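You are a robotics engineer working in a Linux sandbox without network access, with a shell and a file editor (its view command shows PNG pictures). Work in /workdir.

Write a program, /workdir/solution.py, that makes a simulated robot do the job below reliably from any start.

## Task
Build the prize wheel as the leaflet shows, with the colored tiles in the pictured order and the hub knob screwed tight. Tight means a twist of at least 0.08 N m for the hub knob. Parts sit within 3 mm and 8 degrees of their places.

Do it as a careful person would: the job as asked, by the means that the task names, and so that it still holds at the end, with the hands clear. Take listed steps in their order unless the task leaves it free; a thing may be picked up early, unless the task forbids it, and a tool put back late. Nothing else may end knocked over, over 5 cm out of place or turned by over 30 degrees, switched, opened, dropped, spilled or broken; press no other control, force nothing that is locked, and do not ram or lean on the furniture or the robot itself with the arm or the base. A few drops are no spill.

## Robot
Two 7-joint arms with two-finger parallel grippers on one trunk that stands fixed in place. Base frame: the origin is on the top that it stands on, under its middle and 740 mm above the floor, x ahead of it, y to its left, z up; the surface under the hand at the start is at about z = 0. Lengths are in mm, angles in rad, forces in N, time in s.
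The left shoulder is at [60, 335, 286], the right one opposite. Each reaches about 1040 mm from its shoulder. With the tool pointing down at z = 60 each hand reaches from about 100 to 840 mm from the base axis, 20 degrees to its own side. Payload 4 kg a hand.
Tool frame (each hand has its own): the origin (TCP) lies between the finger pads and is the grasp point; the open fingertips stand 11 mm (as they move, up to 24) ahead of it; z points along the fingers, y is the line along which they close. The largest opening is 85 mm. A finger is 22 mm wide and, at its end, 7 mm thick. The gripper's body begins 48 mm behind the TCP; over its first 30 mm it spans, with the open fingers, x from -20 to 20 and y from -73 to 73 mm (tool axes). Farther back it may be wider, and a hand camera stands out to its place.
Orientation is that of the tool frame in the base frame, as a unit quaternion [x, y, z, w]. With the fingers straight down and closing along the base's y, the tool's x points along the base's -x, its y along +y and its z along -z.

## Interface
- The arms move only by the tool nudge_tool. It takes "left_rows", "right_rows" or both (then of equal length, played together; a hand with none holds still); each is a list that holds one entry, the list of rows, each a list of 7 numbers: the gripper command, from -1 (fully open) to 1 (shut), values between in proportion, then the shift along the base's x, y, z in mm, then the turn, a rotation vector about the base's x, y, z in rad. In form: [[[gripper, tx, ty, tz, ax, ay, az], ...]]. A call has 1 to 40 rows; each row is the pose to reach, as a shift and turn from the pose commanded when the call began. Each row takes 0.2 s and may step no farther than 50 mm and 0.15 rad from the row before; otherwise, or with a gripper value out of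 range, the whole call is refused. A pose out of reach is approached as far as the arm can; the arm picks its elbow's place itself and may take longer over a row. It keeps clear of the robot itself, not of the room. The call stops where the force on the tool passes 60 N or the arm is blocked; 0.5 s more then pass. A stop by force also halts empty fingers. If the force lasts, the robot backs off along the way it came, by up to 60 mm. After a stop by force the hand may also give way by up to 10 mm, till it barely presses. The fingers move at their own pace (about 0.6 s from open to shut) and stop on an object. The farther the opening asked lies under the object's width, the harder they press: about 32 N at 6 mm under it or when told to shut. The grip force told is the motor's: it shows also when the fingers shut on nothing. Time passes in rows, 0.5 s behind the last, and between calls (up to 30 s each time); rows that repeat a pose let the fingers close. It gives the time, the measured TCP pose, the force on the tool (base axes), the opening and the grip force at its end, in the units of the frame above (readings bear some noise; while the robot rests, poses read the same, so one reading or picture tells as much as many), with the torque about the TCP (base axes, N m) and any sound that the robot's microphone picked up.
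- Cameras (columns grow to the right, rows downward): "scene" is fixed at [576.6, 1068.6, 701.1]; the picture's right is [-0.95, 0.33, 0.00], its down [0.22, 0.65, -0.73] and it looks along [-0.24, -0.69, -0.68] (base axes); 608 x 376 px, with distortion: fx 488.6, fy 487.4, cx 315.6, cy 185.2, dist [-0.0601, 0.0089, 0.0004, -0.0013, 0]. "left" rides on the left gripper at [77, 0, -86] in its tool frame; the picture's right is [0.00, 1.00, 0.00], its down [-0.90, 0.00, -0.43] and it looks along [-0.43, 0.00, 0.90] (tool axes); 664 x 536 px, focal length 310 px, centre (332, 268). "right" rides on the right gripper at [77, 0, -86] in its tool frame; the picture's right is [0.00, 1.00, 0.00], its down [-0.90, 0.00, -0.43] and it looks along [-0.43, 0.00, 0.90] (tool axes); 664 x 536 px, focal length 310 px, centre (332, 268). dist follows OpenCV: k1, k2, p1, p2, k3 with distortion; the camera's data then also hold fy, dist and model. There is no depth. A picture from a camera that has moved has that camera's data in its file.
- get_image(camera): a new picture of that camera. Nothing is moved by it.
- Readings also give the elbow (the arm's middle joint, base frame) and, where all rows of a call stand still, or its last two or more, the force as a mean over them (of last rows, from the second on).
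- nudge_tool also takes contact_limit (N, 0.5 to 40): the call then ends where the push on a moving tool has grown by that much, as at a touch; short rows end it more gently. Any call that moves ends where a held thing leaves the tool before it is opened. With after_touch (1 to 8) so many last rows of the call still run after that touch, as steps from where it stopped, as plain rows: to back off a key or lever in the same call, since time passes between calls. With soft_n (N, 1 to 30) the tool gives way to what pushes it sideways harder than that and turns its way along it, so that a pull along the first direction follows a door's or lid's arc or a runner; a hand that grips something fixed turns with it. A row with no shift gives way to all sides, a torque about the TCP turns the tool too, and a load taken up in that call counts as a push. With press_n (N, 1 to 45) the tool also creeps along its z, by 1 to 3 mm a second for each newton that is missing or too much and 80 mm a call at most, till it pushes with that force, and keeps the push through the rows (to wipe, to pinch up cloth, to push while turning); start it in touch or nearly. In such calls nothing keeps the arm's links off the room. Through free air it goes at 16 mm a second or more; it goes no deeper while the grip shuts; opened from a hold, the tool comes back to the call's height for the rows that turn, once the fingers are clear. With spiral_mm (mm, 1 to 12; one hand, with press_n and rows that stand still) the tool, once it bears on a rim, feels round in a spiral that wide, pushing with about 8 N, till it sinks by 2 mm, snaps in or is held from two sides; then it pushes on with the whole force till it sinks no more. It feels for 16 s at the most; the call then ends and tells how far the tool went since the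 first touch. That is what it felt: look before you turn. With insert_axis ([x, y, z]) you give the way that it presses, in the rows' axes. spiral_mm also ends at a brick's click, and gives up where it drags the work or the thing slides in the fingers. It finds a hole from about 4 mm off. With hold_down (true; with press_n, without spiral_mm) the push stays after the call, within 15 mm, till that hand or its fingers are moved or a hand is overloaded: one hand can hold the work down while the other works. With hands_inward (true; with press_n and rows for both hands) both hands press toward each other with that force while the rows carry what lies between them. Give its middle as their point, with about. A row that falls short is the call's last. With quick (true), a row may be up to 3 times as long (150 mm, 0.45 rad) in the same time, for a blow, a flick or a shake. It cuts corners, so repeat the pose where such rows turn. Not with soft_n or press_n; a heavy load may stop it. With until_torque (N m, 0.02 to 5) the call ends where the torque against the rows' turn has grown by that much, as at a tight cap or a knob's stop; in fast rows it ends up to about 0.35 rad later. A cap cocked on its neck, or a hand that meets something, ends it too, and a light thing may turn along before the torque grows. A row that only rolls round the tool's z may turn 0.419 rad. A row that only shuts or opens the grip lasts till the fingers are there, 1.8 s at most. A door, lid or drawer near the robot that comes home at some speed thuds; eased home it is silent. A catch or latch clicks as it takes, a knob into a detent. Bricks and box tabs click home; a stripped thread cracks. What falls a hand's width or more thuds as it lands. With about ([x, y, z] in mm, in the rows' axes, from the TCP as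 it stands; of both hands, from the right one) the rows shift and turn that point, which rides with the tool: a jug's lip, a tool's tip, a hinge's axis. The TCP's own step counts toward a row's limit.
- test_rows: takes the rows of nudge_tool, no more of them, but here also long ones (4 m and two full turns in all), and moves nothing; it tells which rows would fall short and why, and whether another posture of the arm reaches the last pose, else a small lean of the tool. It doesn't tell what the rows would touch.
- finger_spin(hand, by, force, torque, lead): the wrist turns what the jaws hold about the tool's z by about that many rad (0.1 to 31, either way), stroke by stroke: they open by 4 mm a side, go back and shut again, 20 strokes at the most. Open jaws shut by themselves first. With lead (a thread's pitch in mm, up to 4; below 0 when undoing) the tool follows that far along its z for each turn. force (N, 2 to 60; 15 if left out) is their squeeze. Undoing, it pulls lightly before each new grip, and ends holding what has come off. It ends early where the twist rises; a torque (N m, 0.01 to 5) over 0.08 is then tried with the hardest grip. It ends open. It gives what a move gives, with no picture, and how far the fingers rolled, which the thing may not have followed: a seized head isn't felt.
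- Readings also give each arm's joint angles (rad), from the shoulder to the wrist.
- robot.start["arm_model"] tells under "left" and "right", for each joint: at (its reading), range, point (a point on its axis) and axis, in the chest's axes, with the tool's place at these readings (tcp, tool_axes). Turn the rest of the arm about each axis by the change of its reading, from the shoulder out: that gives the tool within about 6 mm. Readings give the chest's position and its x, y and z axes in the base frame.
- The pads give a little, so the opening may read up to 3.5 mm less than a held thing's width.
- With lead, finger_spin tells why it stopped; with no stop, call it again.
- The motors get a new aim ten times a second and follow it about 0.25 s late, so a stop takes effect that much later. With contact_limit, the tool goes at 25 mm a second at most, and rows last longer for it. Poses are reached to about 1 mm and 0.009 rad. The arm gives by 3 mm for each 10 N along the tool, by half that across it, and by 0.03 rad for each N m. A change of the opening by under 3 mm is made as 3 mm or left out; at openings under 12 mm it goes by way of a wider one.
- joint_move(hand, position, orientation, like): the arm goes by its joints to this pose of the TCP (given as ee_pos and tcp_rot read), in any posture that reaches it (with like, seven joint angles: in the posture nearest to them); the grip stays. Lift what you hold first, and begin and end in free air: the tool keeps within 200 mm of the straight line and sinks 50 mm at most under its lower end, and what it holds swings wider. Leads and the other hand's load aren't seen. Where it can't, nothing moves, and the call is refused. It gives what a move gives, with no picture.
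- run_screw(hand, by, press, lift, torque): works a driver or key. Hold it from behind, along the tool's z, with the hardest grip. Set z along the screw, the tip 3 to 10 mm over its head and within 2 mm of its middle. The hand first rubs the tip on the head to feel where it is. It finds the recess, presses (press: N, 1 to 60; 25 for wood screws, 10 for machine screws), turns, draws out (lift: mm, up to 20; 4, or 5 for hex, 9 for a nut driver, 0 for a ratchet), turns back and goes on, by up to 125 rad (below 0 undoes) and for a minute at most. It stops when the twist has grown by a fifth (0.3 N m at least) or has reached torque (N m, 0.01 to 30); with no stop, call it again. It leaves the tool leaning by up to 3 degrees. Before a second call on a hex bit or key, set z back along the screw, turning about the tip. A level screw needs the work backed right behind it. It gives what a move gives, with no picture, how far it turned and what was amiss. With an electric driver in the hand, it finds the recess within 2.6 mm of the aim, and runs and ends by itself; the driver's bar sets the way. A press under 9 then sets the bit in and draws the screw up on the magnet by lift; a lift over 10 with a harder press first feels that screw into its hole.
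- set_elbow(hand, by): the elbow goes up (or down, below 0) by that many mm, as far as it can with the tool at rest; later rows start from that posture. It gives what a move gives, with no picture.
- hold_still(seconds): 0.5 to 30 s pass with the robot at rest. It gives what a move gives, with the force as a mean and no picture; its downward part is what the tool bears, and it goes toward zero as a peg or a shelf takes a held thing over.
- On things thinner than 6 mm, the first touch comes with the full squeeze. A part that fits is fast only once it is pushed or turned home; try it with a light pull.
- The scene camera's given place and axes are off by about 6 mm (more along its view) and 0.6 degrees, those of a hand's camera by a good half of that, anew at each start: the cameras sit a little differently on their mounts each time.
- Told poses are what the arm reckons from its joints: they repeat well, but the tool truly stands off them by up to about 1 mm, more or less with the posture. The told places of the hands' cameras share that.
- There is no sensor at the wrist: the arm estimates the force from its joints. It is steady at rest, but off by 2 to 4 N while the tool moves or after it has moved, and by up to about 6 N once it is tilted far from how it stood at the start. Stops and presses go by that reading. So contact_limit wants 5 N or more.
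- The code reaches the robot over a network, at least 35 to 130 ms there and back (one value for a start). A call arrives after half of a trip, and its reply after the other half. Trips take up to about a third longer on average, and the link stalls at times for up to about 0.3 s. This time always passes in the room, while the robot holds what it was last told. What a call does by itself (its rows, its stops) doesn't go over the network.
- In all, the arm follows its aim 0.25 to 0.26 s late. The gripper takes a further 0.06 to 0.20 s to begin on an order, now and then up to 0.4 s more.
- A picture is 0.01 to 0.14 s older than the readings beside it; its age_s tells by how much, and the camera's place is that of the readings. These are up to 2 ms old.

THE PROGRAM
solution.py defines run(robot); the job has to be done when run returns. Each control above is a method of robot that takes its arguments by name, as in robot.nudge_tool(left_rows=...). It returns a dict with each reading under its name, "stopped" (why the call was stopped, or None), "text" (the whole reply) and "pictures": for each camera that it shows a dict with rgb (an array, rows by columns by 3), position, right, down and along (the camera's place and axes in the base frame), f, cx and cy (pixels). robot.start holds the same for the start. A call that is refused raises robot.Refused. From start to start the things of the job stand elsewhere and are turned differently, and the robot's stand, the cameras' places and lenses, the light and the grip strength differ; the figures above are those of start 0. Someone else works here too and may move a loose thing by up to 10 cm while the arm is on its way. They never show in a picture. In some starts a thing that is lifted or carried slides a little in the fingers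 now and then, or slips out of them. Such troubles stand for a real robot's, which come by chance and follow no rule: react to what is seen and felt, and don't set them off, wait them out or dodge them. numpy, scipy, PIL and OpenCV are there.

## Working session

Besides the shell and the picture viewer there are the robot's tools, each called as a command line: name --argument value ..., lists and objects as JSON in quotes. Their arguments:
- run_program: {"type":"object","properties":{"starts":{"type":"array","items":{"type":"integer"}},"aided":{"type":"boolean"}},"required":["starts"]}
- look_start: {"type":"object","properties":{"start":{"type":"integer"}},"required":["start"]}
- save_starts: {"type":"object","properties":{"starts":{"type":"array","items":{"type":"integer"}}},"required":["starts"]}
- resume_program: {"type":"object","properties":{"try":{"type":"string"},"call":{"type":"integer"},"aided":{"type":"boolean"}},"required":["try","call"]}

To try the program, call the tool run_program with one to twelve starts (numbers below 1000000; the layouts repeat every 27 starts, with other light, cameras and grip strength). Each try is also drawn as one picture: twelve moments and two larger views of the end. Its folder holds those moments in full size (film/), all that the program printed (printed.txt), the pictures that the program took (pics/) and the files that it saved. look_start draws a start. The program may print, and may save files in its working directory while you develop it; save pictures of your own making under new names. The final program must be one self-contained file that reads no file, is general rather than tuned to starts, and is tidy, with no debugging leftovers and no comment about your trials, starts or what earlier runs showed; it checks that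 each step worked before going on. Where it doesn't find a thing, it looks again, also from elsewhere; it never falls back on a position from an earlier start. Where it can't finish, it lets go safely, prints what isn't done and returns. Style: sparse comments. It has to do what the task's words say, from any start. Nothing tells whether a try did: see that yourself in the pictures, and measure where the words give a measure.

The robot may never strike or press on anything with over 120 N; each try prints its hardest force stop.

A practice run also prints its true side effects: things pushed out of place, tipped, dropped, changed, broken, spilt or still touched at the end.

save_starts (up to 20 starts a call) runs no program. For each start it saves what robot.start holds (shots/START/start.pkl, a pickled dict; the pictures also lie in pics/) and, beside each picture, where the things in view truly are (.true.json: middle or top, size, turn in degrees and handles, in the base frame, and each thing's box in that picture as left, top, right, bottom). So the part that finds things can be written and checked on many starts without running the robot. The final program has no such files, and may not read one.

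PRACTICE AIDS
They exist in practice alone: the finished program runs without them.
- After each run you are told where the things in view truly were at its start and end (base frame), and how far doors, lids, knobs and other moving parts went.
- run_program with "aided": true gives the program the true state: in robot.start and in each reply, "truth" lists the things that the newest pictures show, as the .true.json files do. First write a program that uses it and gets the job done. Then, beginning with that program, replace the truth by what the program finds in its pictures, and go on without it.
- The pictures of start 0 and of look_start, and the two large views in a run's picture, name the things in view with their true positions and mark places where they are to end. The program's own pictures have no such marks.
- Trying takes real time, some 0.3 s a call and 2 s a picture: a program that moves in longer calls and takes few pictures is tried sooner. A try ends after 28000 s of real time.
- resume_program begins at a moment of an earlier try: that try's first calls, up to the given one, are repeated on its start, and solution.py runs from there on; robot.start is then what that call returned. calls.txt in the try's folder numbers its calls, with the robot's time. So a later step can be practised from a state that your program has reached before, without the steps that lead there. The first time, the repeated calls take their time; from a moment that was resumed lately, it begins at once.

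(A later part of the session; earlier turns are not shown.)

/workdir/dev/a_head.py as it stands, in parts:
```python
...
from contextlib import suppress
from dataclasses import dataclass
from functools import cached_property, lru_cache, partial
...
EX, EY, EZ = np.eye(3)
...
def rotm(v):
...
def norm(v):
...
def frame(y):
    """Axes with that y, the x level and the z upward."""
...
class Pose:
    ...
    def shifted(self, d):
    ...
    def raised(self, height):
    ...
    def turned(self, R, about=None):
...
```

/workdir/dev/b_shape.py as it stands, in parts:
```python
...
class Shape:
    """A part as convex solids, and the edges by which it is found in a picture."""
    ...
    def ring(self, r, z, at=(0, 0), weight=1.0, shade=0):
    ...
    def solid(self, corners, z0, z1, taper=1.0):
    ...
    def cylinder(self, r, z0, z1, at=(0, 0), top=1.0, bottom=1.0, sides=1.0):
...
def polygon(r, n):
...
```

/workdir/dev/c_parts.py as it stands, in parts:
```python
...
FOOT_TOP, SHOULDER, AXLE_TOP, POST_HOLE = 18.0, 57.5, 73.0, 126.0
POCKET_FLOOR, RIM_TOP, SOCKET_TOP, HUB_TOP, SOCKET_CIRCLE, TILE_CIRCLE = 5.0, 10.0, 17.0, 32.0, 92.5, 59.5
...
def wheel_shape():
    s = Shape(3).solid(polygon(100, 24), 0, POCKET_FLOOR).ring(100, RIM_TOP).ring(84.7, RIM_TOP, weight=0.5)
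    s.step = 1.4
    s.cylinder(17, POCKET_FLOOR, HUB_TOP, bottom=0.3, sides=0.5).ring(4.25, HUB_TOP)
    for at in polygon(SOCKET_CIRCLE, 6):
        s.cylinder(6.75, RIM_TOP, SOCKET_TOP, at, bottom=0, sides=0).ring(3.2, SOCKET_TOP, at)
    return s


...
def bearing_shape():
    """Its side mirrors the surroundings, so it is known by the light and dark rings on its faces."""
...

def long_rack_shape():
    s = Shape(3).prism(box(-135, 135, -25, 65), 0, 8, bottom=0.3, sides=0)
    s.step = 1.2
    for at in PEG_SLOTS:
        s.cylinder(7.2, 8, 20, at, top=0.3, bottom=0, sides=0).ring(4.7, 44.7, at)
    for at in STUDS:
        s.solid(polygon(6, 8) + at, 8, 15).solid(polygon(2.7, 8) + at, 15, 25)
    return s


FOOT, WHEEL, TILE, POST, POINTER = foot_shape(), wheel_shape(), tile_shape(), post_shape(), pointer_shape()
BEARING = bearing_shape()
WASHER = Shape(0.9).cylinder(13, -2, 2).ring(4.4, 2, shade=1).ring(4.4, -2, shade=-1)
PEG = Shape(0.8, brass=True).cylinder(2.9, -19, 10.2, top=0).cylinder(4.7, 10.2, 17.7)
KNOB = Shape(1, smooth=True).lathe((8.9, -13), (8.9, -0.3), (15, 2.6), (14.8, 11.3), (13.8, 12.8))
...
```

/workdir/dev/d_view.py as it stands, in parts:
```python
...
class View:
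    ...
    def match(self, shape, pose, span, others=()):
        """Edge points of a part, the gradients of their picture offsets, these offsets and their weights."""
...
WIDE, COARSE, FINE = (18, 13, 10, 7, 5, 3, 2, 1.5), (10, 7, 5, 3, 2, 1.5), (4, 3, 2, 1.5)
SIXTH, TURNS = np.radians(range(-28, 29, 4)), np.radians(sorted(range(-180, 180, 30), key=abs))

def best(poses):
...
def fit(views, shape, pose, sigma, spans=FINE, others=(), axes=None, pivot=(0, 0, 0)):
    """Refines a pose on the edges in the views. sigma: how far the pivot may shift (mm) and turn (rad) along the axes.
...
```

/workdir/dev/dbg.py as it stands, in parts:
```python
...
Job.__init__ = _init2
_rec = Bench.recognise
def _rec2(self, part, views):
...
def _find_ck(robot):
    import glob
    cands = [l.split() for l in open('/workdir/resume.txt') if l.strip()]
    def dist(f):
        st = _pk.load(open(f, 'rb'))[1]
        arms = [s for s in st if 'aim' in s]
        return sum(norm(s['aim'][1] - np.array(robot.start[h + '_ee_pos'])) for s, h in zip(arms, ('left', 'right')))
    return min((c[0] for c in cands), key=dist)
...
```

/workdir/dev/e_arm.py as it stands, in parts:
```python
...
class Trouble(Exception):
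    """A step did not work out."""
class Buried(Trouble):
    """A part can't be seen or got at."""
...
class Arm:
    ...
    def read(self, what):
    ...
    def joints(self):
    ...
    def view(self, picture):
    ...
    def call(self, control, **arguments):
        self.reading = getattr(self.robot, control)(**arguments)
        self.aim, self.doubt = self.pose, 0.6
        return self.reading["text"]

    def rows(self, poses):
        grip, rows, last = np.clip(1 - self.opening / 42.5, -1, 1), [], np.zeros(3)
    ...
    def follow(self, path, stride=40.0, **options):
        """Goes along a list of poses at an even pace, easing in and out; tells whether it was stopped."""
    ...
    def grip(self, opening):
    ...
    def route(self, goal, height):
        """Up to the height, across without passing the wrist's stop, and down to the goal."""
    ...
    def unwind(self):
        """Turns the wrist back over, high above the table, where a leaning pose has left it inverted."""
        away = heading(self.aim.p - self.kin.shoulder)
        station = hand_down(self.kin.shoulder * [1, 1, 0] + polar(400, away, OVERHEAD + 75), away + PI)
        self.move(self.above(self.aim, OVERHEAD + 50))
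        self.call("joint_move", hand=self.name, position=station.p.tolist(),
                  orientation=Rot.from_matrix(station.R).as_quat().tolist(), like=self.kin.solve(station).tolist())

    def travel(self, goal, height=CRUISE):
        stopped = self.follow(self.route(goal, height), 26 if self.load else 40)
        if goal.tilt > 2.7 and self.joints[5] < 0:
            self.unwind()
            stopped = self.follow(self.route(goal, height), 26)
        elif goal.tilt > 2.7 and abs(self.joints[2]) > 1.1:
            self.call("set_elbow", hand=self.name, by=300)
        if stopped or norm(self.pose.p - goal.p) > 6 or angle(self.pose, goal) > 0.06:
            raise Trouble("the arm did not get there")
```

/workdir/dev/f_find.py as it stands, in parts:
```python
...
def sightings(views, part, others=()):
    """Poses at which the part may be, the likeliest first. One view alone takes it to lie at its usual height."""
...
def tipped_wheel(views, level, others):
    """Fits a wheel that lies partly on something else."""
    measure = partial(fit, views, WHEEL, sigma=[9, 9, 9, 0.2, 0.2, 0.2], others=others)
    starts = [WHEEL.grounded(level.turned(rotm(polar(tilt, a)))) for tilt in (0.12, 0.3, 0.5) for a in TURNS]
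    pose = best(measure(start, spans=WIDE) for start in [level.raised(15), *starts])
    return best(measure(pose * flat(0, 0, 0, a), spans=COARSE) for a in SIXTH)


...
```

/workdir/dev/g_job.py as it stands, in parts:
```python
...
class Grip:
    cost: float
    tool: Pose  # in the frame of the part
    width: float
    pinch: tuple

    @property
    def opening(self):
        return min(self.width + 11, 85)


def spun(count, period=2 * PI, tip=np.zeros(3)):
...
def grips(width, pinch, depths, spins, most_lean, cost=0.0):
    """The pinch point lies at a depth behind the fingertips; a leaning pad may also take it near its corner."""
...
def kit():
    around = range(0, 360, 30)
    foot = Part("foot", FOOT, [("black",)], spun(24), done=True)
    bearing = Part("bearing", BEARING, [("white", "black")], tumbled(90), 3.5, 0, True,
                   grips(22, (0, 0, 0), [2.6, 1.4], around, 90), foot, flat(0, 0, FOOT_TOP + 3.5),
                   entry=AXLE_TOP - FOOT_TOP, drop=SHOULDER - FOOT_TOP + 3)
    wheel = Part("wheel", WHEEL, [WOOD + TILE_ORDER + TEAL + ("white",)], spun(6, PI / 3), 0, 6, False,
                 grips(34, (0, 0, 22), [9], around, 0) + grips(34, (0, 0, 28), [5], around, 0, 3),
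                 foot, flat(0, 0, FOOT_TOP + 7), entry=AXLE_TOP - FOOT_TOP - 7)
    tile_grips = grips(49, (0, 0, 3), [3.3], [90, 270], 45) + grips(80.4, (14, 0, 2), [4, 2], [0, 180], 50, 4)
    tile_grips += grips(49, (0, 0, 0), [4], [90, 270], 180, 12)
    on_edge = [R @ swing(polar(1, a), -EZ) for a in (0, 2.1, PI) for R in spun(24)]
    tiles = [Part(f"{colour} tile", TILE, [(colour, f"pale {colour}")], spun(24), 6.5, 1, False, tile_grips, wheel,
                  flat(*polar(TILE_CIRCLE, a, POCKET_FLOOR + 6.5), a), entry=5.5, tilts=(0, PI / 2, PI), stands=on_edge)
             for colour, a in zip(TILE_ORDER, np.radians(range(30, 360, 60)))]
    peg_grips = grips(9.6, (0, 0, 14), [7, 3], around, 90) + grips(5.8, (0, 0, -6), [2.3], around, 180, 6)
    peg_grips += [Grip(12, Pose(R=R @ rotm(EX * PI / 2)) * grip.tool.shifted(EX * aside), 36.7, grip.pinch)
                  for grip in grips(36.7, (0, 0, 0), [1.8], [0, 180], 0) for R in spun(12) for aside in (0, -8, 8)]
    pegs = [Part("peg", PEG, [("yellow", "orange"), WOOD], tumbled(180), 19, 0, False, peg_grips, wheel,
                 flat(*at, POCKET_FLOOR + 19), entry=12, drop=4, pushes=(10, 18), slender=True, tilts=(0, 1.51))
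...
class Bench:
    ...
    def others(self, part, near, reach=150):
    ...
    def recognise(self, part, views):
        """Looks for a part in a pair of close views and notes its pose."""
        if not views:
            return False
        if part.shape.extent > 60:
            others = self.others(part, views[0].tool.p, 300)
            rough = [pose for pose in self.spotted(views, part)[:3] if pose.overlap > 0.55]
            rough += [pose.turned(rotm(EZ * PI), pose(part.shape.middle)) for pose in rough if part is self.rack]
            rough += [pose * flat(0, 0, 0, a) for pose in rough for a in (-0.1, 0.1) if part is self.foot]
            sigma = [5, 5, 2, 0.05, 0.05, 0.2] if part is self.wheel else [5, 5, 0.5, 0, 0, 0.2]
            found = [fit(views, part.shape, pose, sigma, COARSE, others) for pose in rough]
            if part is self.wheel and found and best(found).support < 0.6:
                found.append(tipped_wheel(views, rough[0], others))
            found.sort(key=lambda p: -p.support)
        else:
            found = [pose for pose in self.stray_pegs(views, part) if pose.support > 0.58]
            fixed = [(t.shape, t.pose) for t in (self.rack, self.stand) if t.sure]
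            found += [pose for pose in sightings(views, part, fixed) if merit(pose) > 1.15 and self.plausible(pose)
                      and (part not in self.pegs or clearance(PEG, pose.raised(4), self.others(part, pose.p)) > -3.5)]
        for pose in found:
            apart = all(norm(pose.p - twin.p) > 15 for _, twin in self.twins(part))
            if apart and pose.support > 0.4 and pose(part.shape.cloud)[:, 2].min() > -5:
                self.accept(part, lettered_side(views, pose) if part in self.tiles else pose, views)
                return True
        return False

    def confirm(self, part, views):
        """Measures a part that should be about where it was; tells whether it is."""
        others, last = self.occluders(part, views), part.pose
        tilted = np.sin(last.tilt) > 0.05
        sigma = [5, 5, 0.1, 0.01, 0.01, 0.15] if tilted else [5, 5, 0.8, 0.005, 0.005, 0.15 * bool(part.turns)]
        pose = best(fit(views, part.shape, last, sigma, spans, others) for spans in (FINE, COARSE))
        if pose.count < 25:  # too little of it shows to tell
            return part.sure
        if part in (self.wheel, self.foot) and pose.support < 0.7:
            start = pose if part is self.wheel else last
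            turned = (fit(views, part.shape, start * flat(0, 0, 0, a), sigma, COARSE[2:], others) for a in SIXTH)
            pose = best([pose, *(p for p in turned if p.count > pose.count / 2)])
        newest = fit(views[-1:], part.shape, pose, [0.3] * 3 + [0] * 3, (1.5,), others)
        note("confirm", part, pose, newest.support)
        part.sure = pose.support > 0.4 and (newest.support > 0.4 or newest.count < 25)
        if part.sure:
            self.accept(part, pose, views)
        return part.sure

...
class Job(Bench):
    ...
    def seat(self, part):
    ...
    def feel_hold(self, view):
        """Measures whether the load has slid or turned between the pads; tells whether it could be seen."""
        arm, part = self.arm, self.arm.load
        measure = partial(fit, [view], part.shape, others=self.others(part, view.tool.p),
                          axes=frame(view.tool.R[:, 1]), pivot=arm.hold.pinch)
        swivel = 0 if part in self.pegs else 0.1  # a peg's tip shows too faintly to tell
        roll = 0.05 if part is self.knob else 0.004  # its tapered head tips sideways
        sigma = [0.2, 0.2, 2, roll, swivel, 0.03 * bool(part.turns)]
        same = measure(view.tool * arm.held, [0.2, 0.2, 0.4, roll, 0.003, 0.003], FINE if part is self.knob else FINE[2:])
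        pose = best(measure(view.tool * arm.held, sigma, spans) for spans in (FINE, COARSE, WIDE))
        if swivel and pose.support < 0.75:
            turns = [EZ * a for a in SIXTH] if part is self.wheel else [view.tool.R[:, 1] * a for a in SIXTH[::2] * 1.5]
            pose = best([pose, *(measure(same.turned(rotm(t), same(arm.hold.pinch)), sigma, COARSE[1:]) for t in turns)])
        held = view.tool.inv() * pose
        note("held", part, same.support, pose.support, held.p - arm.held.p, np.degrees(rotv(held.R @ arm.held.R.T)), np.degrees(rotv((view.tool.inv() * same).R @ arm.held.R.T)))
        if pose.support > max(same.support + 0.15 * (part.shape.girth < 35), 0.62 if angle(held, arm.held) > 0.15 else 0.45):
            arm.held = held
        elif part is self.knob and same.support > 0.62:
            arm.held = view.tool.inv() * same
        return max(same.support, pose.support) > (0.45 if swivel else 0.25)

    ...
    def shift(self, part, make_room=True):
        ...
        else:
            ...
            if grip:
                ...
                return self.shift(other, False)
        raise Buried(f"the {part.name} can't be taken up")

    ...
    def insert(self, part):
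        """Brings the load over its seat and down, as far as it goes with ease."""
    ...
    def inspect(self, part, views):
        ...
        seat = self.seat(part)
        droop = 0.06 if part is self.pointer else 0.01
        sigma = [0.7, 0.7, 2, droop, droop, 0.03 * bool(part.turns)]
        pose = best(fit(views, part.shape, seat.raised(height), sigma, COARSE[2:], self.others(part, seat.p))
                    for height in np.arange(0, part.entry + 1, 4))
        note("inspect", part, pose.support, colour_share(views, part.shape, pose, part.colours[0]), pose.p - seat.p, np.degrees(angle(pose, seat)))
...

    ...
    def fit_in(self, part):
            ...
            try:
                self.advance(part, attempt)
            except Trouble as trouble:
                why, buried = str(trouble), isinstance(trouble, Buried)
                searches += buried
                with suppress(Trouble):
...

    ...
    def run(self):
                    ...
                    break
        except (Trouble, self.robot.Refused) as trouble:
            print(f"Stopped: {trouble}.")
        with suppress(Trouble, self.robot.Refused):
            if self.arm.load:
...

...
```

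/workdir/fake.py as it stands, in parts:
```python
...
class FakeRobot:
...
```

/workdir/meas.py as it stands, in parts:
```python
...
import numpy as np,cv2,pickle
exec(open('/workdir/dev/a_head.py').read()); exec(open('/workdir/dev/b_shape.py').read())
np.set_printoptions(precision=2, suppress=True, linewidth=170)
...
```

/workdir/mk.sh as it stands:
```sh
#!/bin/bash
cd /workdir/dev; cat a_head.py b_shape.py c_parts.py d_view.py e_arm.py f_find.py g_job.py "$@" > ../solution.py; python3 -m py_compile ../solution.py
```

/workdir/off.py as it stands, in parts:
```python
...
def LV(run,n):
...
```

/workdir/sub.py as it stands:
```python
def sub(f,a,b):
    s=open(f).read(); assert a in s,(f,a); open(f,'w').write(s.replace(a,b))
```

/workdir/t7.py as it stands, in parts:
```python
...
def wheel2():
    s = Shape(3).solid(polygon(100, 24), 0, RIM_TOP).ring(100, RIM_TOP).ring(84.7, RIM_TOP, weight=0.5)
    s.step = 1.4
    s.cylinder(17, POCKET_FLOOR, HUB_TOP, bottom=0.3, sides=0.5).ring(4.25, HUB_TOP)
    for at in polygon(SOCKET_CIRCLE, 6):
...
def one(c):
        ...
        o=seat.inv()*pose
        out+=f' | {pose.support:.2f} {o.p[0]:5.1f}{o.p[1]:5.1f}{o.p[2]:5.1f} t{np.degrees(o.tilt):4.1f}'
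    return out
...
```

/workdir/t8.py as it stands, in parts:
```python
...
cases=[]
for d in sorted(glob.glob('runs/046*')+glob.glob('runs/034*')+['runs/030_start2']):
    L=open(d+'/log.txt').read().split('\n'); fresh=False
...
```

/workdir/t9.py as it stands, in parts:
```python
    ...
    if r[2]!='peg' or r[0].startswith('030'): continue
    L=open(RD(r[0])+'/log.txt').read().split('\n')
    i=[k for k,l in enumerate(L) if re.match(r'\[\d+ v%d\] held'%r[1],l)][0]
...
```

```bash
cd /workdir; rm -rf dev_old4; cp -r dev dev_old4; cat > /tmp/e.py <<'E'
import sys; sys.path.insert(0,'/workdir')
from sub import sub
C,D,A,G=('dev/%s.py'%n for n in ('c_parts','d_view','e_arm','g_job'))
sub(C, 's = Shape(3).solid(polygon(100, 24), 0, POCKET_FLOOR)', 's = Shape(3).solid(polygon(100, 24), 0, RIM_TOP)')
sub(C, 's.cylinder(17, POCKET_FLOOR, HUB_TOP, bottom=0.3, sides=0.5)', 's.cylinder(17, RIM_TOP, HUB_TOP, bottom=0, sides=0.5)')
sub(C, 'def long_rack_shape():', '''def washer_shape():
    s = Shape(0.9).cylinder(13, -2, 2, top=0, bottom=0)
    for side in (-1, 1):
        s.ring(13, 2 * side, shade=-side).ring(4.4, 2 * side, shade=side)
    return s


def long_rack_shape():''')
sub(C, '''BEARING = bearing_shape()
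WASHER = Shape(0.9).cylinder(13, -2, 2).ring(4.4, 2, shade=1).ring(4.4, -2, shade=-1)
''', '''BEARING, WASHER = bearing_shape(), washer_shape()
''')
sub(D, 'SIXTH, TURNS = np.radians(range(-28, 29, 4))', 'SIXTH, TURNS = np.radians(range(-30, 30, 2))')
sub('dev/f_find.py', 'for a in SIXTH)', 'for a in SIXTH[::2])')
sub(A, '''        self.reading = getattr(self.robot, control)(**arguments)
''', '''        try:
            self.reading = getattr(self.robot, control)(**arguments)
        except self.robot.Refused as refusal:
            raise Trouble(f"the robot refused a move ({refusal})") from refusal
''')
sub(A, '''"""Turns the wrist back over, high above the table, where a leaning pose has left it inverted."""''',
 '''"""Turns the shoulder and wrist back over, high above the table, where a leaning pose has inverted them."""''')
sub(A, '''        if goal.tilt > 2.7 and self.joints[5] < 0:
            self.unwind()
            stopped = self.follow(self.route(goal, height), 26)
        elif goal.tilt > 2.7 and abs(self.joints[2]) > 1.1:
            self.call("set_elbow", hand=self.name, by=300)
''', '''        if goal.tilt > 2.7 and self.joints[5] > 0 and abs(self.joints[2]) > 1.1:
            self.call("set_elbow", hand=self.name, by=300)
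        if goal.tilt > 2.7 and (self.joints[5] < 0 or abs(self.joints[2]) > 1.4):
            self.unwind()
            stopped = self.follow(self.route(goal, height), 26)
''')
sub(G, '''        except (Trouble, self.robot.Refused) as trouble:
            print(f"Stopped: {trouble}.")
        with suppress(Trouble, self.robot.Refused):''', '''        except Trouble as trouble:
            print(f"Stopped: {trouble}.")
        with suppress(Trouble):''')
sub(G, 'pose(part.shape.cloud)[:, 2].min() > -5:', 'pose(part.shape.cloud)[:, 2].min() > -4 - part.shape.extent / 10:')
sub(G, '''    pinch: tuple

    @property
    def opening(self):
        return min(self.width + 11, 85)
''', '''    pinch: tuple
    slack: float = 11.0

    @property
    def opening(self):
        return min(self.width + self.slack, 85)
''')
sub(G, '''    tile_grips = grips(49, (0, 0, 3), [3.3], [90, 270], 45) + grips(80.4, (14, 0, 2), [4, 2], [0, 180], 50, 4)
    tile_grips += grips(49, (0, 0, 0), [4], [90, 270], 180, 12)
''', '''    tile_grips = grips(49, (0, 0, 3), [3.3, 1.5], [90, 270], 45)
    tile_grips += [replace(grip, cost=grip.cost + 8, slack=4.5) for grip in tile_grips]
    tile_grips += grips(80.4, (14, 0, 2), [4, 2], [0, 180], 50, 4) + grips(49, (0, 0, 0), [4], [90, 270], 180, 12)
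''')
sub('dev/a_head.py', 'import dataclass', 'import dataclass, replace')
sub(G, 'if part in (self.wheel, self.foot) and pose.support < 0.7:', 'if part in (self.wheel, self.foot) and pose.support < 0.78:')
sub(G, '''        measure = partial(fit, [view], part.shape, others=self.others(part, view.tool.p),
                          axes=frame(view.tool.R[:, 1]), pivot=arm.hold.pinch)
''', '''        axes, last, large = frame(view.tool.R[:, 1]), view.tool * arm.held, part.shape.girth > 35
        measure = partial(fit, [view], part.shape, others=self.others(part, last.p), axes=axes, pivot=arm.hold.pinch)
''')
sub(G, '''        same = measure(view.tool * arm.held, [0.2, 0.2, 0.4, roll, 0.003, 0.003], FINE if part is self.knob else FINE[2:])
        pose = best(measure(view.tool * arm.held, sigma, spans) for spans in (FINE, COARSE, WIDE))
        if swivel and pose.support < 0.75:
            turns = [EZ * a for a in SIXTH] if part is self.wheel else [view.tool.R[:, 1] * a for a in SIXTH[::2] * 1.5]
            pose = best([pose, *(measure(same.turned(rotm(t), same(arm.hold.pinch)), sigma, COARSE[1:]) for t in turns)])
''', '''        same = measure(last, [0.2, 0.2, 0.4, roll, 0.003, 0.003], FINE if part is self.knob else FINE[2:])
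        fits = [measure(last, sigma, spans) for spans in (FINE, COARSE, WIDE)]
        if swivel and best(fits).support < 0.75:
            turns = np.outer(SIXTH[::2], EZ) if part is self.wheel else np.outer(SIXTH[1::2] * 1.5, axes[:, 1])
            fits += [measure(same.turned(rotm(turn), same(arm.hold.pinch)), sigma, COARSE[1:]) for turn in turns]
        for start, aside in product([same, best(fits)] if part is self.wheel else [same], (-5, -2.5, 0, 2.5, 5)):
            pose = measure(start.shifted(aside * axes[:, 0]), [1.5, 0.2, 0.3, roll, swivel / 3, sigma[5]], COARSE[2:])
            fits += [pose] if large or norm(pose.p - last.p) > 2.2 else []
        pose = best(fits)
''')
sub(G, "same.support + 0.15 * (part.shape.girth < 35),", "same.support + 0.15 * (not large),")
sub(G, '''        droop = 0.06 if part is self.pointer else 0.01
        sigma = [0.7, 0.7, 2, droop, droop, 0.03 * bool(part.turns)]
''', '''        aside, droop = (1.2, 0.06) if part in (*self.tiles, self.pointer) else (0.7, 0.01)
        sigma = [aside, aside, 2, droop, droop, 0.03 * bool(part.turns)]
''')
sub(G, '''        raise Buried(f"the {part.name} can't be taken up")''', '''        raise (Buried if part.pose.p[2] < FOOT_TOP else Trouble)(f"the {part.name} can't be taken up")''')
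E
python3 /tmp/e.py; ./mk.sh dbg.py
cat > t10.py <<'E'
from fake import *
import re
from multiprocessing import Pool
OLD=Shape(0.9).cylinder(13, -2, 2).ring(4.4, 2, shade=1).ring(4.4, -2, shade=-1)
cases=[]
for d in sorted(glob.glob('runs/046*')+glob.glob('runs/034*')+glob.glob('runs/030*')):
    for l in open(d+'/log.txt'):
        m=re.match(r'\[\d+ v(\d+)\] (inspect|recognise|taken) washer',l)
        if m and 'False' not in l: cases.append((d[5:],int(m[1]),m[2]))
def one(c):
    run,n,kind=c
    views=[LV(run,n-1),LV(run,n)]; job=Job(FakeRobot(27)); part=job.washer
    th=LV(run,n+1).d['things'] if kind=='recognise' else views[1].d['things']
    if len(th)!=len(job.things): return ''
    for t,(a,p,R) in zip(job.things,th): t.pose=Pose(p,R); t.sure=True
    out=f'{run} {n} {kind[:4]}'
    if kind=='inspect':
        for t in job.steps[:job.steps.index(part)]: t.done=True
        job.confirm(job.wheel,views); ref=job.seat(part)
    else: ref=part.pose
    if kind=='taken': views=[LV(run,n-2),LV(run,n-1)]
    for S in (OLD,WASHER):
        part.shape=S
        if kind=='inspect': pose=best(fit(views,S,ref.raised(h),[.7,.7,2,.01,.01,0],COARSE[2:],job.others(part,ref.p)) for h in (0,4,8))
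        elif kind=='taken': pose=fit(views,S,ref,[5,5,.8,.005,.005,0],COARSE,job.others(part,ref.p))
        else:
            f=[p for p in sightings(views,part,[(job.rack.shape,job.rack.pose)]) if norm(p.p-ref.p)<30]
            if not f: out+=' | none'; continue
            pose=f[0]
        out+=f' | {pose.support:.2f} '+' '.join(f'{x:.1f}' for x in pose.p-ref.p)+(f' z{pose.p[2]:.1f} t{np.degrees(pose.tilt):.0f}' if kind=='recognise' else '')
    return out
with Pool(2) as p: print('\n'.join(filter(None,p.map(one,cases))))
E
python3 t10.py
```

```text
030_start1 7 reco | 0.77 -0.0 0.0 0.0 z16.4 t0 | 0.72 -0.0 -0.0 -0.2 z16.2 t0
030_start1 144 take | 0.90 0.0 -0.0 0.1 | 0.67 0.5 -0.1 0.7
030_start1 149 insp | 0.78 0.2 0.6 -0.1 | 0.58 0.3 0.6 0.0
030_start19 7 reco | 0.77 0.0 0.0 0.0 z17.6 t0 | 0.73 -0.0 -0.1 -0.2 z17.4 t0
030_start19 142 take | 0.86 -0.0 0.0 0.1 | 0.72 -0.3 0.3 0.6
030_start19 147 insp | 0.65 0.2 0.0 0.8 | 0.53 0.0 0.3 1.2
030_start2 7 reco | 0.86 0.0 0.0 -0.0 z16.3 t0 | 0.69 -0.0 -0.0 -0.1 z16.2 t0
030_start2 158 take | 0.88 -0.1 0.1 0.3 | 0.61 -0.7 0.6 1.2
030_start2 163 insp | 0.79 -0.2 -0.0 0.4 | 0.55 -0.2 0.1 0.6
030_start4 8 reco | 0.82 -2.1 -2.0 -5.6 z20.3 t90 | 0.40 0.3 -1.2 1.1 z26.9 t99
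030_start4 146 reco | 0.90 0.0 0.0 0.0 z20.1 t90 | 0.53 -0.0 -1.9 -0.2 z19.9 t80
030_start4 150 reco | 0.88 0.0 0.0 0.0 z19.8 t90 | 0.51 -0.1 -1.9 -0.4 z19.4 t79
030_start4 154 reco | 0.89 0.0 -0.0 -0.0 z19.9 t90 | 0.52 -0.2 -2.1 -0.6 z19.3 t101
030_start4 158 reco | 0.88 -0.0 -0.0 -0.0 z19.9 t90 | 0.52 -0.2 -1.9 -0.3 z19.6 t79
030_start4 162 reco | 0.89 -0.0 -0.0 -0.0 z19.6 t90 | 0.52 -0.2 -1.7 -0.2 z19.4 t79
030_start4 166 reco | 0.87 0.0 0.0 0.0 z19.7 t90 | 0.53 -0.1 -1.9 -0.3 z19.3 t79
030_start4 170 reco | 0.88 -0.0 -0.0 -0.0 z20.0 t90 | 0.53 -0.1 -1.9 -0.3 z19.8 t100
030_start4 174 reco | 0.90 -0.0 -0.0 -0.0 z19.9 t90 | 0.53 -0.1 -1.9 -0.2 z19.7 t80
030_start4 178 reco | 0.88 0.0 0.0 0.0 z20.2 t90 | 0.51 -0.1 -2.1 -0.5 z19.8 t80
030_start8 8 reco | 0.77 -0.0 -0.0 -0.0 z17.2 t0 | 0.73 0.1 0.0 -0.2 z17.0 t0
030_start8 147 take | 0.86 0.1 -0.0 0.1 | 0.72 0.6 -0.2 1.0
030_start8 152 insp | 0.67 -0.1 0.2 3.3 | 0.64 0.3 -0.1 0.8
030_start8 154 insp | 0.68 -0.2 0.2 3.1 | 0.64 0.3 -0.2 0.9
030_start8 156 insp | 0.68 -0.6 0.6 2.1 | 0.70 -0.3 0.3 -0.2
034_start101 10 reco | 0.95 0.0 0.0 0.0 z17.1 t0 | 0.61 -0.1 0.0 -0.3 z16.8 t0
034_start101 146 take | 0.97 -0.0 0.0 0.1 | 0.65 -0.5 0.4 0.8
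034_start101 151 insp | 0.70 -0.1 -0.5 -0.1 | 0.71 -0.1 -0.3 -0.3
034_start105 10 reco | 0.84 0.0 0.0 0.0 z16.7 t0 | 0.71 -0.2 -0.0 -0.4 z16.4 t0
034_start105 149 take | 0.88 0.1 -0.0 0.2 | 0.71 0.7 -0.1 1.0
034_start105 154 insp | 0.66 0.0 0.2 3.3 | 0.63 0.5 -0.1 0.8
034_start105 156 insp | 0.64 0.3 0.1 4.1 | 0.64 0.4 -0.0 0.5
034_start105 158 insp | 0.67 0.0 0.1 3.3 | 0.60 0.5 -0.1 0.7
034_start105 162 reco | 0.63 0.0 0.0 0.0 z61.6 t0 | 0.59 0.1 -0.2 -3.0 z58.6 t0
034_start105 164 insp | 0.65 -0.5 -0.0 2.5 | 0.63 0.2 -0.3 0.5
034_start84 10 reco | 0.84 0.0 0.0 0.0 z17.4 t0 | 0.72 -0.0 0.0 -0.3 z17.2 t0
034_start84 168 take | 0.87 0.1 0.0 0.1 | 0.70 0.5 0.1 0.7
034_start84 173 insp | 0.70 -0.3 -0.4 -0.1 | 0.74 -0.2 -0.4 -0.1
034_start87 10 reco | 0.96 0.0 0.0 0.0 z17.0 t0 | 0.59 0.0 -0.0 -0.3 z16.7 t0
034_start87 150 take | 0.90 -0.0 0.1 0.2 | 0.67 -0.1 0.5 0.7
034_start87 155 insp | 0.75 -0.1 -0.3 0.7 | 0.59 -0.1 -0.3 0.6
034_start92 10 reco | 0.68 0.0 0.0 0.0 z17.5 t0 | 0.47 0.1 0.1 -0.2 z17.3 t0
034_start92 135 take | 0.85 -0.0 -0.0 -0.0 | 0.66 0.6 0.2 0.6
034_start99 9 reco | 0.93 0.0 0.0 0.0 z17.2 t0 | 0.61 -0.0 0.0 -0.3 z16.9 t0
034_start99 142 take | 0.83 0.0 -0.0 0.1 | 0.73 0.3 -0.3 0.7
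034_start99 147 insp | 0.68 -0.1 0.4 3.1 | 0.65 0.1 0.1 0.6
034_start99 149 insp | 0.67 -0.1 0.4 3.3 | 0.65 0.1 0.1 0.5
034_start99 151 insp | 0.68 -0.2 0.5 3.0 | 0.64 -0.0 0.3 -0.1
046_start112 9 reco | 0.82 0.0 0.0 0.0 z20.5 t90 | 0.40 -0.8 -0.2 1.5 z22.1 t61
046_start119 10 reco | 0.70 0.0 0.0 0.0 z16.9 t0 | 0.55 0.1 0.0 -0.3 z16.7 t0
046_start119 171 reco | 0.89 0.0 0.0 0.0 z18.9 t49 | 0.61 1.1 0.5 -1.3 z17.6 t38
046_start119 180 reco | 0.90 0.0 0.0 0.0 z18.4 t49 | 0.61 1.0 0.5 -1.2 z17.2 t38
046_start119 189 reco | 0.90 0.0 0.0 0.0 z18.7 t49 | 0.65 1.0 0.5 -1.3 z17.4 t38
046_start125 10 reco | 0.69 0.0 0.0 0.0 z16.2 t0 | 0.44 0.1 0.1 -0.3 z15.9 t0
046_start125 150 take | 0.80 0.0 -0.0 0.0 | 0.73 0.3 -0.3 0.6
046_start125 155 insp | 0.66 -0.1 0.3 3.4 | 0.63 0.1 0.1 0.0
046_start125 157 insp | 0.67 -0.4 0.7 2.1 | 0.76 -0.1 0.3 -0.4
046_start126 10 reco | 0.96 0.0 0.0 0.0 z17.0 t0 | 0.56 0.1 -0.0 -0.2 z16.8 t0
046_start129 10 reco | 0.82 0.0 0.0 0.0 z16.8 t0 | 0.64 -0.1 0.0 -0.1 z16.7 t0
046_start129 147 take | 0.90 0.0 0.0 0.1 | 0.70 0.5 0.1 0.7
046_start129 152 insp | 0.68 -0.4 0.1 2.5 | 0.77 -0.0 -0.1 -0.2
046_start129 154 insp | 0.65 -0.5 -0.1 3.1 | 0.64 -0.1 -0.3 0.5
046_start129 156 insp | 0.60 -0.1 -0.3 3.1 | 0.66 0.2 -0.6 0.8
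046_start129 159 take | 0.72 -0.1 0.1 -0.3 | 0.65 0.9 -0.8 -1.0
046_start129 164 insp | 0.70 0.3 -0.2 0.6 | 0.68 0.5 -0.3 0.9
046_start132 10 reco | 0.97 0.0 0.0 0.0 z16.9 t0 | 0.64 -0.1 0.0 -0.3 z16.7 t0
046_start132 149 take | 0.84 0.0 -0.0 0.1 | 0.69 0.1 -0.4 0.6
046_start132 154 insp | 0.67 -0.4 0.3 -0.2 | 0.74 -0.4 0.2 -0.3
```

```bash
cd /workdir; python3 - <<'E'
s=open('t10.py').read()
s=s.replace("for S in (OLD,WASHER):","for S in (OLD,Shape(0.9).cylinder(13,-2,2,top=0,bottom=0,sides=0).ring(13,2,shade=-1).ring(4.4,2,shade=1),Shape(0.9).cylinder(13,-2,2,top=0,bottom=0,sides=0).ring(13,2,shade=-1)):")
s=s.replace("(inspect|recognise|taken)","(inspect)")
open('t10.py','w').write(s)
E
python3 t10.py | cut -c1-100
```

```text
030_start1 149 insp | 0.78 0.2 0.6 -0.1 | 0.78 0.4 0.6 0.2 | 0.96 0.3 0.6 0.0
030_start19 147 insp | 0.65 0.2 0.0 0.8 | 0.68 -0.1 0.4 1.5 | 0.84 -0.0 0.3 1.3
030_start2 163 insp | 0.79 -0.2 -0.0 0.4 | 0.75 -0.2 0.2 0.7 | 0.89 -0.2 0.1 0.7
030_start8 152 insp | 0.67 -0.1 0.2 3.3 | 0.75 0.3 -0.1 0.9 | 0.77 0.3 -0.1 0.9
030_start8 154 insp | 0.68 -0.2 0.2 3.1 | 0.73 0.2 -0.1 0.7 | 0.77 0.2 -0.1 0.9
030_start8 156 insp | 0.68 -0.6 0.6 2.1 | 0.69 -0.2 0.2 -0.0 | 0.79 -0.2 0.1 0.2
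034_start101 151 insp | 0.70 -0.1 -0.5 -0.1 | 0.71 -0.0 -0.2 -0.0 | 0.77 -0.1 -0.3 -0.1
034_start105 154 insp | 0.66 0.0 0.2 3.3 | 0.74 0.5 -0.0 0.8 | 0.77 0.5 -0.0 1.0
034_start105 156 insp | 0.64 0.3 0.1 4.1 | 0.73 0.4 0.0 0.7 | 0.75 0.3 0.0 0.8
034_start105 158 insp | 0.67 0.0 0.1 3.3 | 0.70 0.4 -0.1 0.6 | 0.74 0.4 -0.1 0.7
034_start105 164 insp | 0.65 -0.5 -0.0 2.5 | 0.74 0.1 -0.3 0.3 | 0.77 -0.0 -0.2 0.1
034_start84 173 insp | 0.70 -0.3 -0.4 -0.1 | 0.76 0.1 -0.4 0.3 | 0.88 0.0 -0.4 0.3
034_start87 155 insp | 0.75 -0.1 -0.3 0.7 | 0.77 -0.1 -0.3 0.7 | 0.91 -0.1 -0.2 0.8
034_start99 147 insp | 0.68 -0.1 0.4 3.1 | 0.70 0.1 0.1 0.7 | 0.78 0.2 0.1 0.9
034_start99 149 insp | 0.67 -0.1 0.4 3.3 | 0.73 0.1 0.1 0.6 | 0.80 0.2 -0.0 1.1
034_start99 151 insp | 0.68 -0.2 0.5 3.0 | 0.73 -0.0 0.3 0.0 | 0.79 -0.0 0.3 0.1
046_start125 155 insp | 0.66 -0.1 0.3 3.4 | 0.71 0.1 0.1 0.2 | 0.76 0.1 0.2 0.3
046_start125 157 insp | 0.67 -0.4 0.7 2.1 | 0.75 -0.1 0.3 -0.4 | 0.76 -0.1 0.3 -0.1
046_start129 152 insp | 0.68 -0.4 0.1 2.5 | 0.76 0.0 -0.1 -0.0 | 0.88 -0.0 -0.1 -0.1
046_start129 154 insp | 0.65 -0.5 -0.1 3.1 | 0.72 -0.0 -0.4 0.7 | 0.79 -0.1 -0.3 0.5
046_start129 156 insp | 0.60 -0.1 -0.3 3.1 | 0.77 0.2 -0.6 0.8 | 0.85 0.2 -0.5 0.8
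046_start129 164 insp | 0.70 0.3 -0.2 0.6 | 0.79 0.6 -0.3 1.1 | 0.90 0.4 -0.2 0.7
046_start132 154 insp | 0.67 -0.4 0.3 -0.2 | 0.73 -0.4 0.2 -0.2 | 0.90 -0.4 0.2 -0.2
```

```bash
cd /workdir; cat > /tmp/e.py <<'E'
import sys; sys.path.insert(0,'/workdir')
from sub import sub
C,D,A,G=('dev/%s.py'%n for n in ('c_parts','d_view','e_arm','g_job'))
sub(C, '''def washer_shape():
    s = Shape(0.9).cylinder(13, -2, 2, top=0, bottom=0)
    for side in (-1, 1):
        s.ring(13, 2 * side, shade=-side).ring(4.4, 2 * side, shade=side)
    return s


''','')
sub(C, '''BEARING, WASHER = bearing_shape(), washer_shape()
''', '''BEARING = bearing_shape()
WASHER = Shape(0.9).cylinder(13, -2, 2).ring(4.4, 2, shade=1).ring(4.4, -2, shade=-1)
WASHER_FACE = Shape(0.9).solid(polygon(13, 24), -2, 2).ring(13, 2, shade=-1)  # on the hub, its side doesn't show
''')
sub(G, '''        pose = best(fit(views, part.shape, seat.raised(height), sigma, COARSE[2:], self.others(part, seat.p))
''', '''        shape = WASHER_FACE if part is self.washer else part.shape
        pose = best(fit(views, shape, seat.raised(height), sigma, COARSE[2:], self.others(part, seat.p))
''')
E
python3 /tmp/e.py; ./mk.sh dbg.py; grep -h "CHECKPOINT.*purple" runs/046_start112/log.txt; grep -h "CHECKPOINT.*green" runs/046_start126/log.txt; grep -h "CHECKPOINT.*orange" runs/046_start119/log.txt; printf "/workdir/runs/046_start112/ck230.pkl\n/workdir/runs/046_start126/ck256.pkl\n/workdir/runs/046_start119/ck318.pkl\n" > resume.txt
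```

```text
[340 v69] CHECKPOINT 230 purple tile
[389 v76] CHECKPOINT 256 green tile
[426 v96] CHECKPOINT 318 orange tile
```

run_program --starts '[112,126,119,133,116]'

```text
start 112: the program ran to its end; ended at 1126 s after 715 calls; force stops 0; side effects: none; picture: runs/047_start112/film.png
truly, at the start (base frame, mm): prize wheel foot middle [371.0, 322.0, 36.0], turned -118.0 degrees; ball bearing middle [444.0, 683.0, 12.0], turned -132.0 degrees; wooden wheel middle [576.0, 515.0, 16.0], turned -143.0 degrees; prize tile middle [287.0, 134.0, 7.0], turned -127.0 degrees; brass peg middle [470.0, 647.0, 27.0], turned -135.0 degrees; prize tile middle [133.0, 274.0, 7.0], turned -144.0 degrees; brass peg middle [442.0, 619.0, 27.0], turned -135.0 degrees; prize tile middle [104.0, 104.0, 7.0], turned -139.0 degrees; brass peg middle [414.0, 590.0, 27.0], turned -135.0 degrees; prize tile middle [201.0, 27.0, 7.0], turned -141.0 degrees; brass peg middle [385.0, 562.0, 27.0], turned -135.0 degrees; prize tile middle [206.0, 220.0, 7.0], turned -121.0 degrees; brass peg middle [357.0, 534.0, 27.0], turned -135.0 degrees; prize tile middle [54.0, 182.0, 7.0], turned -119.0 degrees; brass peg middle [329.0, 506.0, 27.0], turned -135.0 degrees; nylon washer middle [400.0, 616.0, 20.0], turned 175.0 degrees
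truly, at the end (base frame, mm): prize wheel foot middle [371.0, 322.0, 36.0], turned -118.0 degrees; wooden wheel middle [388.0, 352.0, 41.0], turned -116.0 degrees; prize tile middle [392.0, 294.0, 37.0], turned 4.0 degrees; brass peg middle [296.0, 345.0, 49.0], turned -173.0 degrees; prize tile middle [442.0, 326.0, 37.0], turned 64.0 degrees; brass peg middle [336.0, 429.0, 49.0], turned -145.0 degrees; prize tile middle [436.0, 386.0, 37.0], turned 124.0 degrees; brass peg middle [428.0, 436.0, 49.0], turned 172.0 degrees; prize tile middle [383.0, 411.0, 37.0], turned -175.0 degrees; brass peg middle [480.0, 360.0, 49.0], turned -176.0 degrees; prize tile middle [335.0, 378.0, 37.0], turned -116.0 degrees; brass peg middle [440.0, 276.0, 49.0], turned -177.0 degrees; prize tile middle [339.0, 319.0, 37.0], turned -57.0 degrees; brass peg middle [348.0, 269.0, 49.0], turned 154.0 degrees; nylon washer middle [388.0, 352.0, 59.0], turned -168.0 degrees; pointer post middle [328.0, 242.0, 46.0], turned 152.0 degrees
The prize wheel is built.

start 126: the program ran to its end; ended at 1055 s after 642 calls; force stops 0; side effects: none; picture: runs/047_start126/film.png
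truly, at the start (base frame, mm): prize wheel foot middle [376.0, 334.0, 36.0], turned -135.0 degrees; ball bearing middle [434.0, 675.0, 15.0], turned -138.0 degrees; wooden wheel middle [602.0, 504.0, 16.0], turned -132.0 degrees; prize tile middle [290.0, 150.0, 7.0], turned -150.0 degrees; brass peg middle [470.0, 647.0, 27.0], turned -135.0 degrees; prize tile middle [141.0, 269.0, 7.0], turned -138.0 degrees; brass peg middle [442.0, 619.0, 27.0], turned -135.0 degrees; prize tile middle [149.0, 127.0, 7.0], turned -128.0 degrees; brass peg middle [414.0, 590.0, 27.0], turned -135.0 degrees; prize tile middle [209.0, 73.0, 7.0], turned -134.0 degrees; brass peg middle [385.0, 562.0, 27.0], turned -135.0 degrees; prize tile middle [221.0, 239.0, 7.0], turned -136.0 degrees; brass peg middle [357.0, 534.0, 27.0], turned -135.0 degrees; prize tile middle [85.0, 166.0, 7.0], turned -132.0 degrees; brass peg middle [329.0, 506.0, 27.0], turned -135.0 degrees; nylon washer middle [391.0, 627.0, 17.0], turned -135.0 degrees
truly, at the end (base frame, mm): prize wheel foot middle [376.0, 334.0, 36.0], turned -135.0 degrees; wooden wheel middle [401.0, 359.0, 41.0], turned -135.0 degrees; prize tile middle [386.0, 302.0, 37.0], turned -15.0 degrees; brass peg middle [311.0, 382.0, 49.0], turned -165.0 degrees; prize tile middle [443.0, 317.0, 37.0], turned 45.0 degrees; brass peg middle [376.0, 448.0, 49.0], turned -164.0 degrees; prize tile middle [458.0, 374.0, 37.0], turned 105.0 degrees; brass peg middle [466.0, 424.0, 49.0], turned -165.0 degrees; prize tile middle [416.0, 416.0, 37.0], turned 166.0 degrees; brass peg middle [490.0, 335.0, 49.0], turned -165.0 degrees; prize tile middle [359.0, 400.0, 37.0], turned -135.0 degrees; brass peg middle [425.0, 270.0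, 49.0], turned 164.0 degrees; prize tile middle [344.0, 343.0, 37.0], turned -76.0 degrees; brass peg middle [336.0, 293.0, 49.0], turned 164.0 degrees; nylon washer middle [401.0, 359.0, 59.0], turned -151.0 degrees; pointer post middle [312.0, 269.0, 46.0], turned 135.0 degrees
The prize wheel is built.

start 119: the program ran to its end; ended at 1032 s after 686 calls; force stops 0; side effects: none; picture: runs/047_start119/film.png
truly, at the start (base frame, mm): prize wheel foot middle [370.0, 350.0, 36.0], turned -135.0 degrees; ball bearing middle [437.0, 675.0, 15.0], turned -111.0 degrees; wooden wheel middle [588.0, 472.0, 16.0], turned -133.0 degrees; prize tile middle [355.0, 126.0, 7.0], turned -119.0 degrees; brass peg middle [470.0, 647.0, 27.0], turned -135.0 degrees; brass peg middle [442.0, 619.0, 27.0], turned -135.0 degrees; prize tile middle [143.0, 134.0, 7.0], turned -151.0 degrees; brass peg middle [414.0, 590.0, 27.0], turned -135.0 degrees; prize tile middle [229.0, 57.0, 7.0], turned -116.0 degrees; brass peg middle [385.0, 562.0, 27.0], turned -135.0 degrees; prize tile middle [237.0, 233.0, 7.0], turned -162.0 degrees; brass peg middle [357.0, 534.0, 27.0], turned -135.0 degrees; prize tile middle [18.0, 226.0, 7.0], turned -135.0 degrees; brass peg middle [329.0, 506.0, 27.0], turned -135.0 degrees; nylon washer middle [393.0, 628.0, 17.0], turned -139.0 degrees; pointer post middle [231.0, 440.0, 44.0], turned -135.0 degrees
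truly, at the end (base frame, mm): prize wheel foot middle [370.0, 350.0, 36.0], turned -135.0 degrees; wooden wheel middle [395.0, 374.0, 41.0], turned -133.0 degrees; prize tile middle [382.0, 317.0, 37.0], turned -14.0 degrees; brass peg middle [305.0, 395.0, 49.0], turned -163.0 degrees; prize tile middle [438.0, 334.0, 37.0], turned 46.0 degrees; brass peg middle [368.0, 463.0, 49.0], turned -133.0 degrees; prize tile middle [451.0, 391.0, 37.0], turned 107.0 degrees; brass peg middle [458.0, 442.0, 49.0], turned -133.0 degrees; prize tile middle [408.0, 432.0, 37.0], turned 168.0 degrees; brass peg middle [485.0, 353.0, 49.0], turned -163.0 degrees; prize tile middle [352.0, 414.0, 37.0], turned -133.0 degrees; brass peg middle [422.0, 286.0, 49.0], turned -165.0 degrees; prize tile middle [339.0, 357.0, 37.0], turned -74.0 degrees; brass peg middle [332.0, 307.0, 49.0], turned -164.0 degrees; nylon washer middle [394.0, 375.0, 59.0], turned -153.0 degrees; pointer post middle [306.0, 284.0, 46.0], turned -135.0 degrees
The prize wheel is built.

start 133: the program ran to its end; ended at 1530 s after 1212 calls; force stops 0; side effects: wheel knob on the floor; picture: runs/047_start133/film.png
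truly, at the start (base frame, mm): prize wheel foot middle [388.0, 304.0, 36.0], turned -155.0 degrees; ball bearing middle [426.0, 664.0, 19.0], turned -129.0 degrees; wooden wheel middle [576.0, 493.0, 16.0], turned -134.0 degrees; prize tile middle [277.0, 133.0, 7.0], turned -134.0 degrees; brass peg middle [470.0, 647.0, 27.0], turned -135.0 degrees; prize tile middle [159.0, 265.0, 7.0], turned -141.0 degrees; brass peg middle [442.0, 619.0, 27.0], turned -135.0 degrees; prize tile middle [132.0, 124.0, 7.0], turned -136.0 degrees; brass peg middle [414.0, 590.0, 27.0], turned -135.0 degrees; prize tile middle [257.0, -7.0, 7.0], turned -109.0 degrees; brass peg middle [385.0, 562.0, 27.0], turned -135.0 degrees; prize tile middle [198.0, 198.0, 7.0], turned -141.0 degrees; brass peg middle [357.0, 534.0, 27.0], turned -135.0 degrees; prize tile middle [30.0, 194.0, 7.0], turned -118.0 degrees; brass peg middle [329.0, 506.0, 27.0], turned -135.0 degrees; nylon washer middle [391.0, 627.0, 17.0], turned -135.0 degrees
truly, at the end (base frame, mm): prize wheel foot middle [384.0, 285.0, 36.0], turned -144.0 degrees; wooden wheel middle [412.0, 306.0, 41.0], turned -148.0 degrees; prize tile middle [385.0, 254.0, 37.0], turned -28.0 degrees; prize tile middle [444.0, 256.0, 37.0], turned 32.0 degrees; brass peg middle [491.0, 355.0, 49.0], turned 69.0 degrees; prize tile middle [471.0, 308.0, 36.0], turned 92.0 degrees; brass peg middle [331.0, 350.0, 49.0], turned -170.0 degrees; prize tile middle [440.0, 359.0, 36.0], turned 152.0 degrees; prize tile middle [381.0, 356.0, 36.0], turned -148.0 degrees; brass peg middle [415.0, 214.0, 49.0], turned 174.0 degrees; prize tile middle [353.0, 304.0, 37.0], turned -88.0 degrees; brass peg middle [334.0, 258.0, 49.0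], turned -170.0 degrees; nylon washer middle [412.0, 306.0, 59.0], turned -179.0 degrees; pointer post middle [231.0, 440.0, 44.0], turned -135.0 degrees; red pointer middle [175.0, 397.0, 22.0], turned -133.0 degrees; hub knob middle [96.0, 781.0, -727.0], turned 130.0 degrees
Stopped: the knob is not to be seen.
Not in place: knob, post, pointer.

start 116: the program ran to its end; ended at 1077 s after 717 calls; force stops 0; side effects: none; picture: runs/047_start116/film.png
truly, at the start (base frame, mm): prize wheel foot middle [373.0, 328.0, 36.0], turned -120.0 degrees; ball bearing middle [436.0, 681.0, 12.0], turned -138.0 degrees; wooden wheel middle [592.0, 508.0, 16.0], turned -124.0 degrees; prize tile middle [290.0, 147.0, 7.0], turned -133.0 degrees; brass peg middle [470.0, 647.0, 27.0], turned -135.0 degrees; prize tile middle [158.0, 260.0, 7.0], turned -126.0 degrees; brass peg middle [442.0, 619.0, 27.0], turned -135.0 degrees; prize tile middle [122.0, 122.0, 7.0], turned -142.0 degrees; brass peg middle [414.0, 590.0, 27.0], turned -135.0 degrees; prize tile middle [186.0, 62.0, 7.0], turned -138.0 degrees; brass peg middle [385.0, 562.0, 27.0], turned -135.0 degrees; prize tile middle [197.0, 191.0, 7.0], turned -140.0 degrees; brass peg middle [357.0, 534.0, 27.0], turned -135.0 degrees; prize tile middle [41.0, 164.0, 7.0], turned -128.0 degrees; brass peg middle [329.0, 506.0, 27.0], turned -135.0 degrees; nylon washer middle [391.0, 627.0, 17.0], turned -135.0 degrees
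truly, at the end (base frame, mm): prize wheel foot middle [373.0, 328.0, 36.0], turned -120.0 degrees; wooden wheel middle [391.0, 357.0, 41.0], turned -120.0 degrees; prize tile middle [391.0, 298.0, 37.0], turned 0.0 degrees; brass peg middle [298.0, 357.0, 49.0], turned -180.0 degrees; prize tile middle [442.0, 328.0, 37.0], turned 60.0 degrees; brass peg middle [344.0, 437.0, 49.0], turned -150.0 degrees; prize tile middle [441.0, 387.0, 37.0], turned 120.0 degrees; brass peg middle [437.0, 437.0, 49.0], turned -150.0 degrees; prize tile middle [391.0, 416.0, 37.0], turned -180.0 degrees; brass peg middle [483.0, 357.0, 49.0], turned -179.0 degrees; prize tile middle [340.0, 386.0, 37.0], turned -120.0 degrees; brass peg middle [437.0, 277.0, 49.0], turned 179.0 degrees; prize tile middle [340.0, 327.0, 37.0], turned -61.0 degrees; brass peg middle [345.0, 277.0, 49.0], turned 179.0 degrees; nylon washer middle [391.0, 357.0, 59.0], turned 178.0 degrees; pointer post middle [328.0, 248.0, 46.0], turned 150.0 degrees
The prize wheel is built.
```

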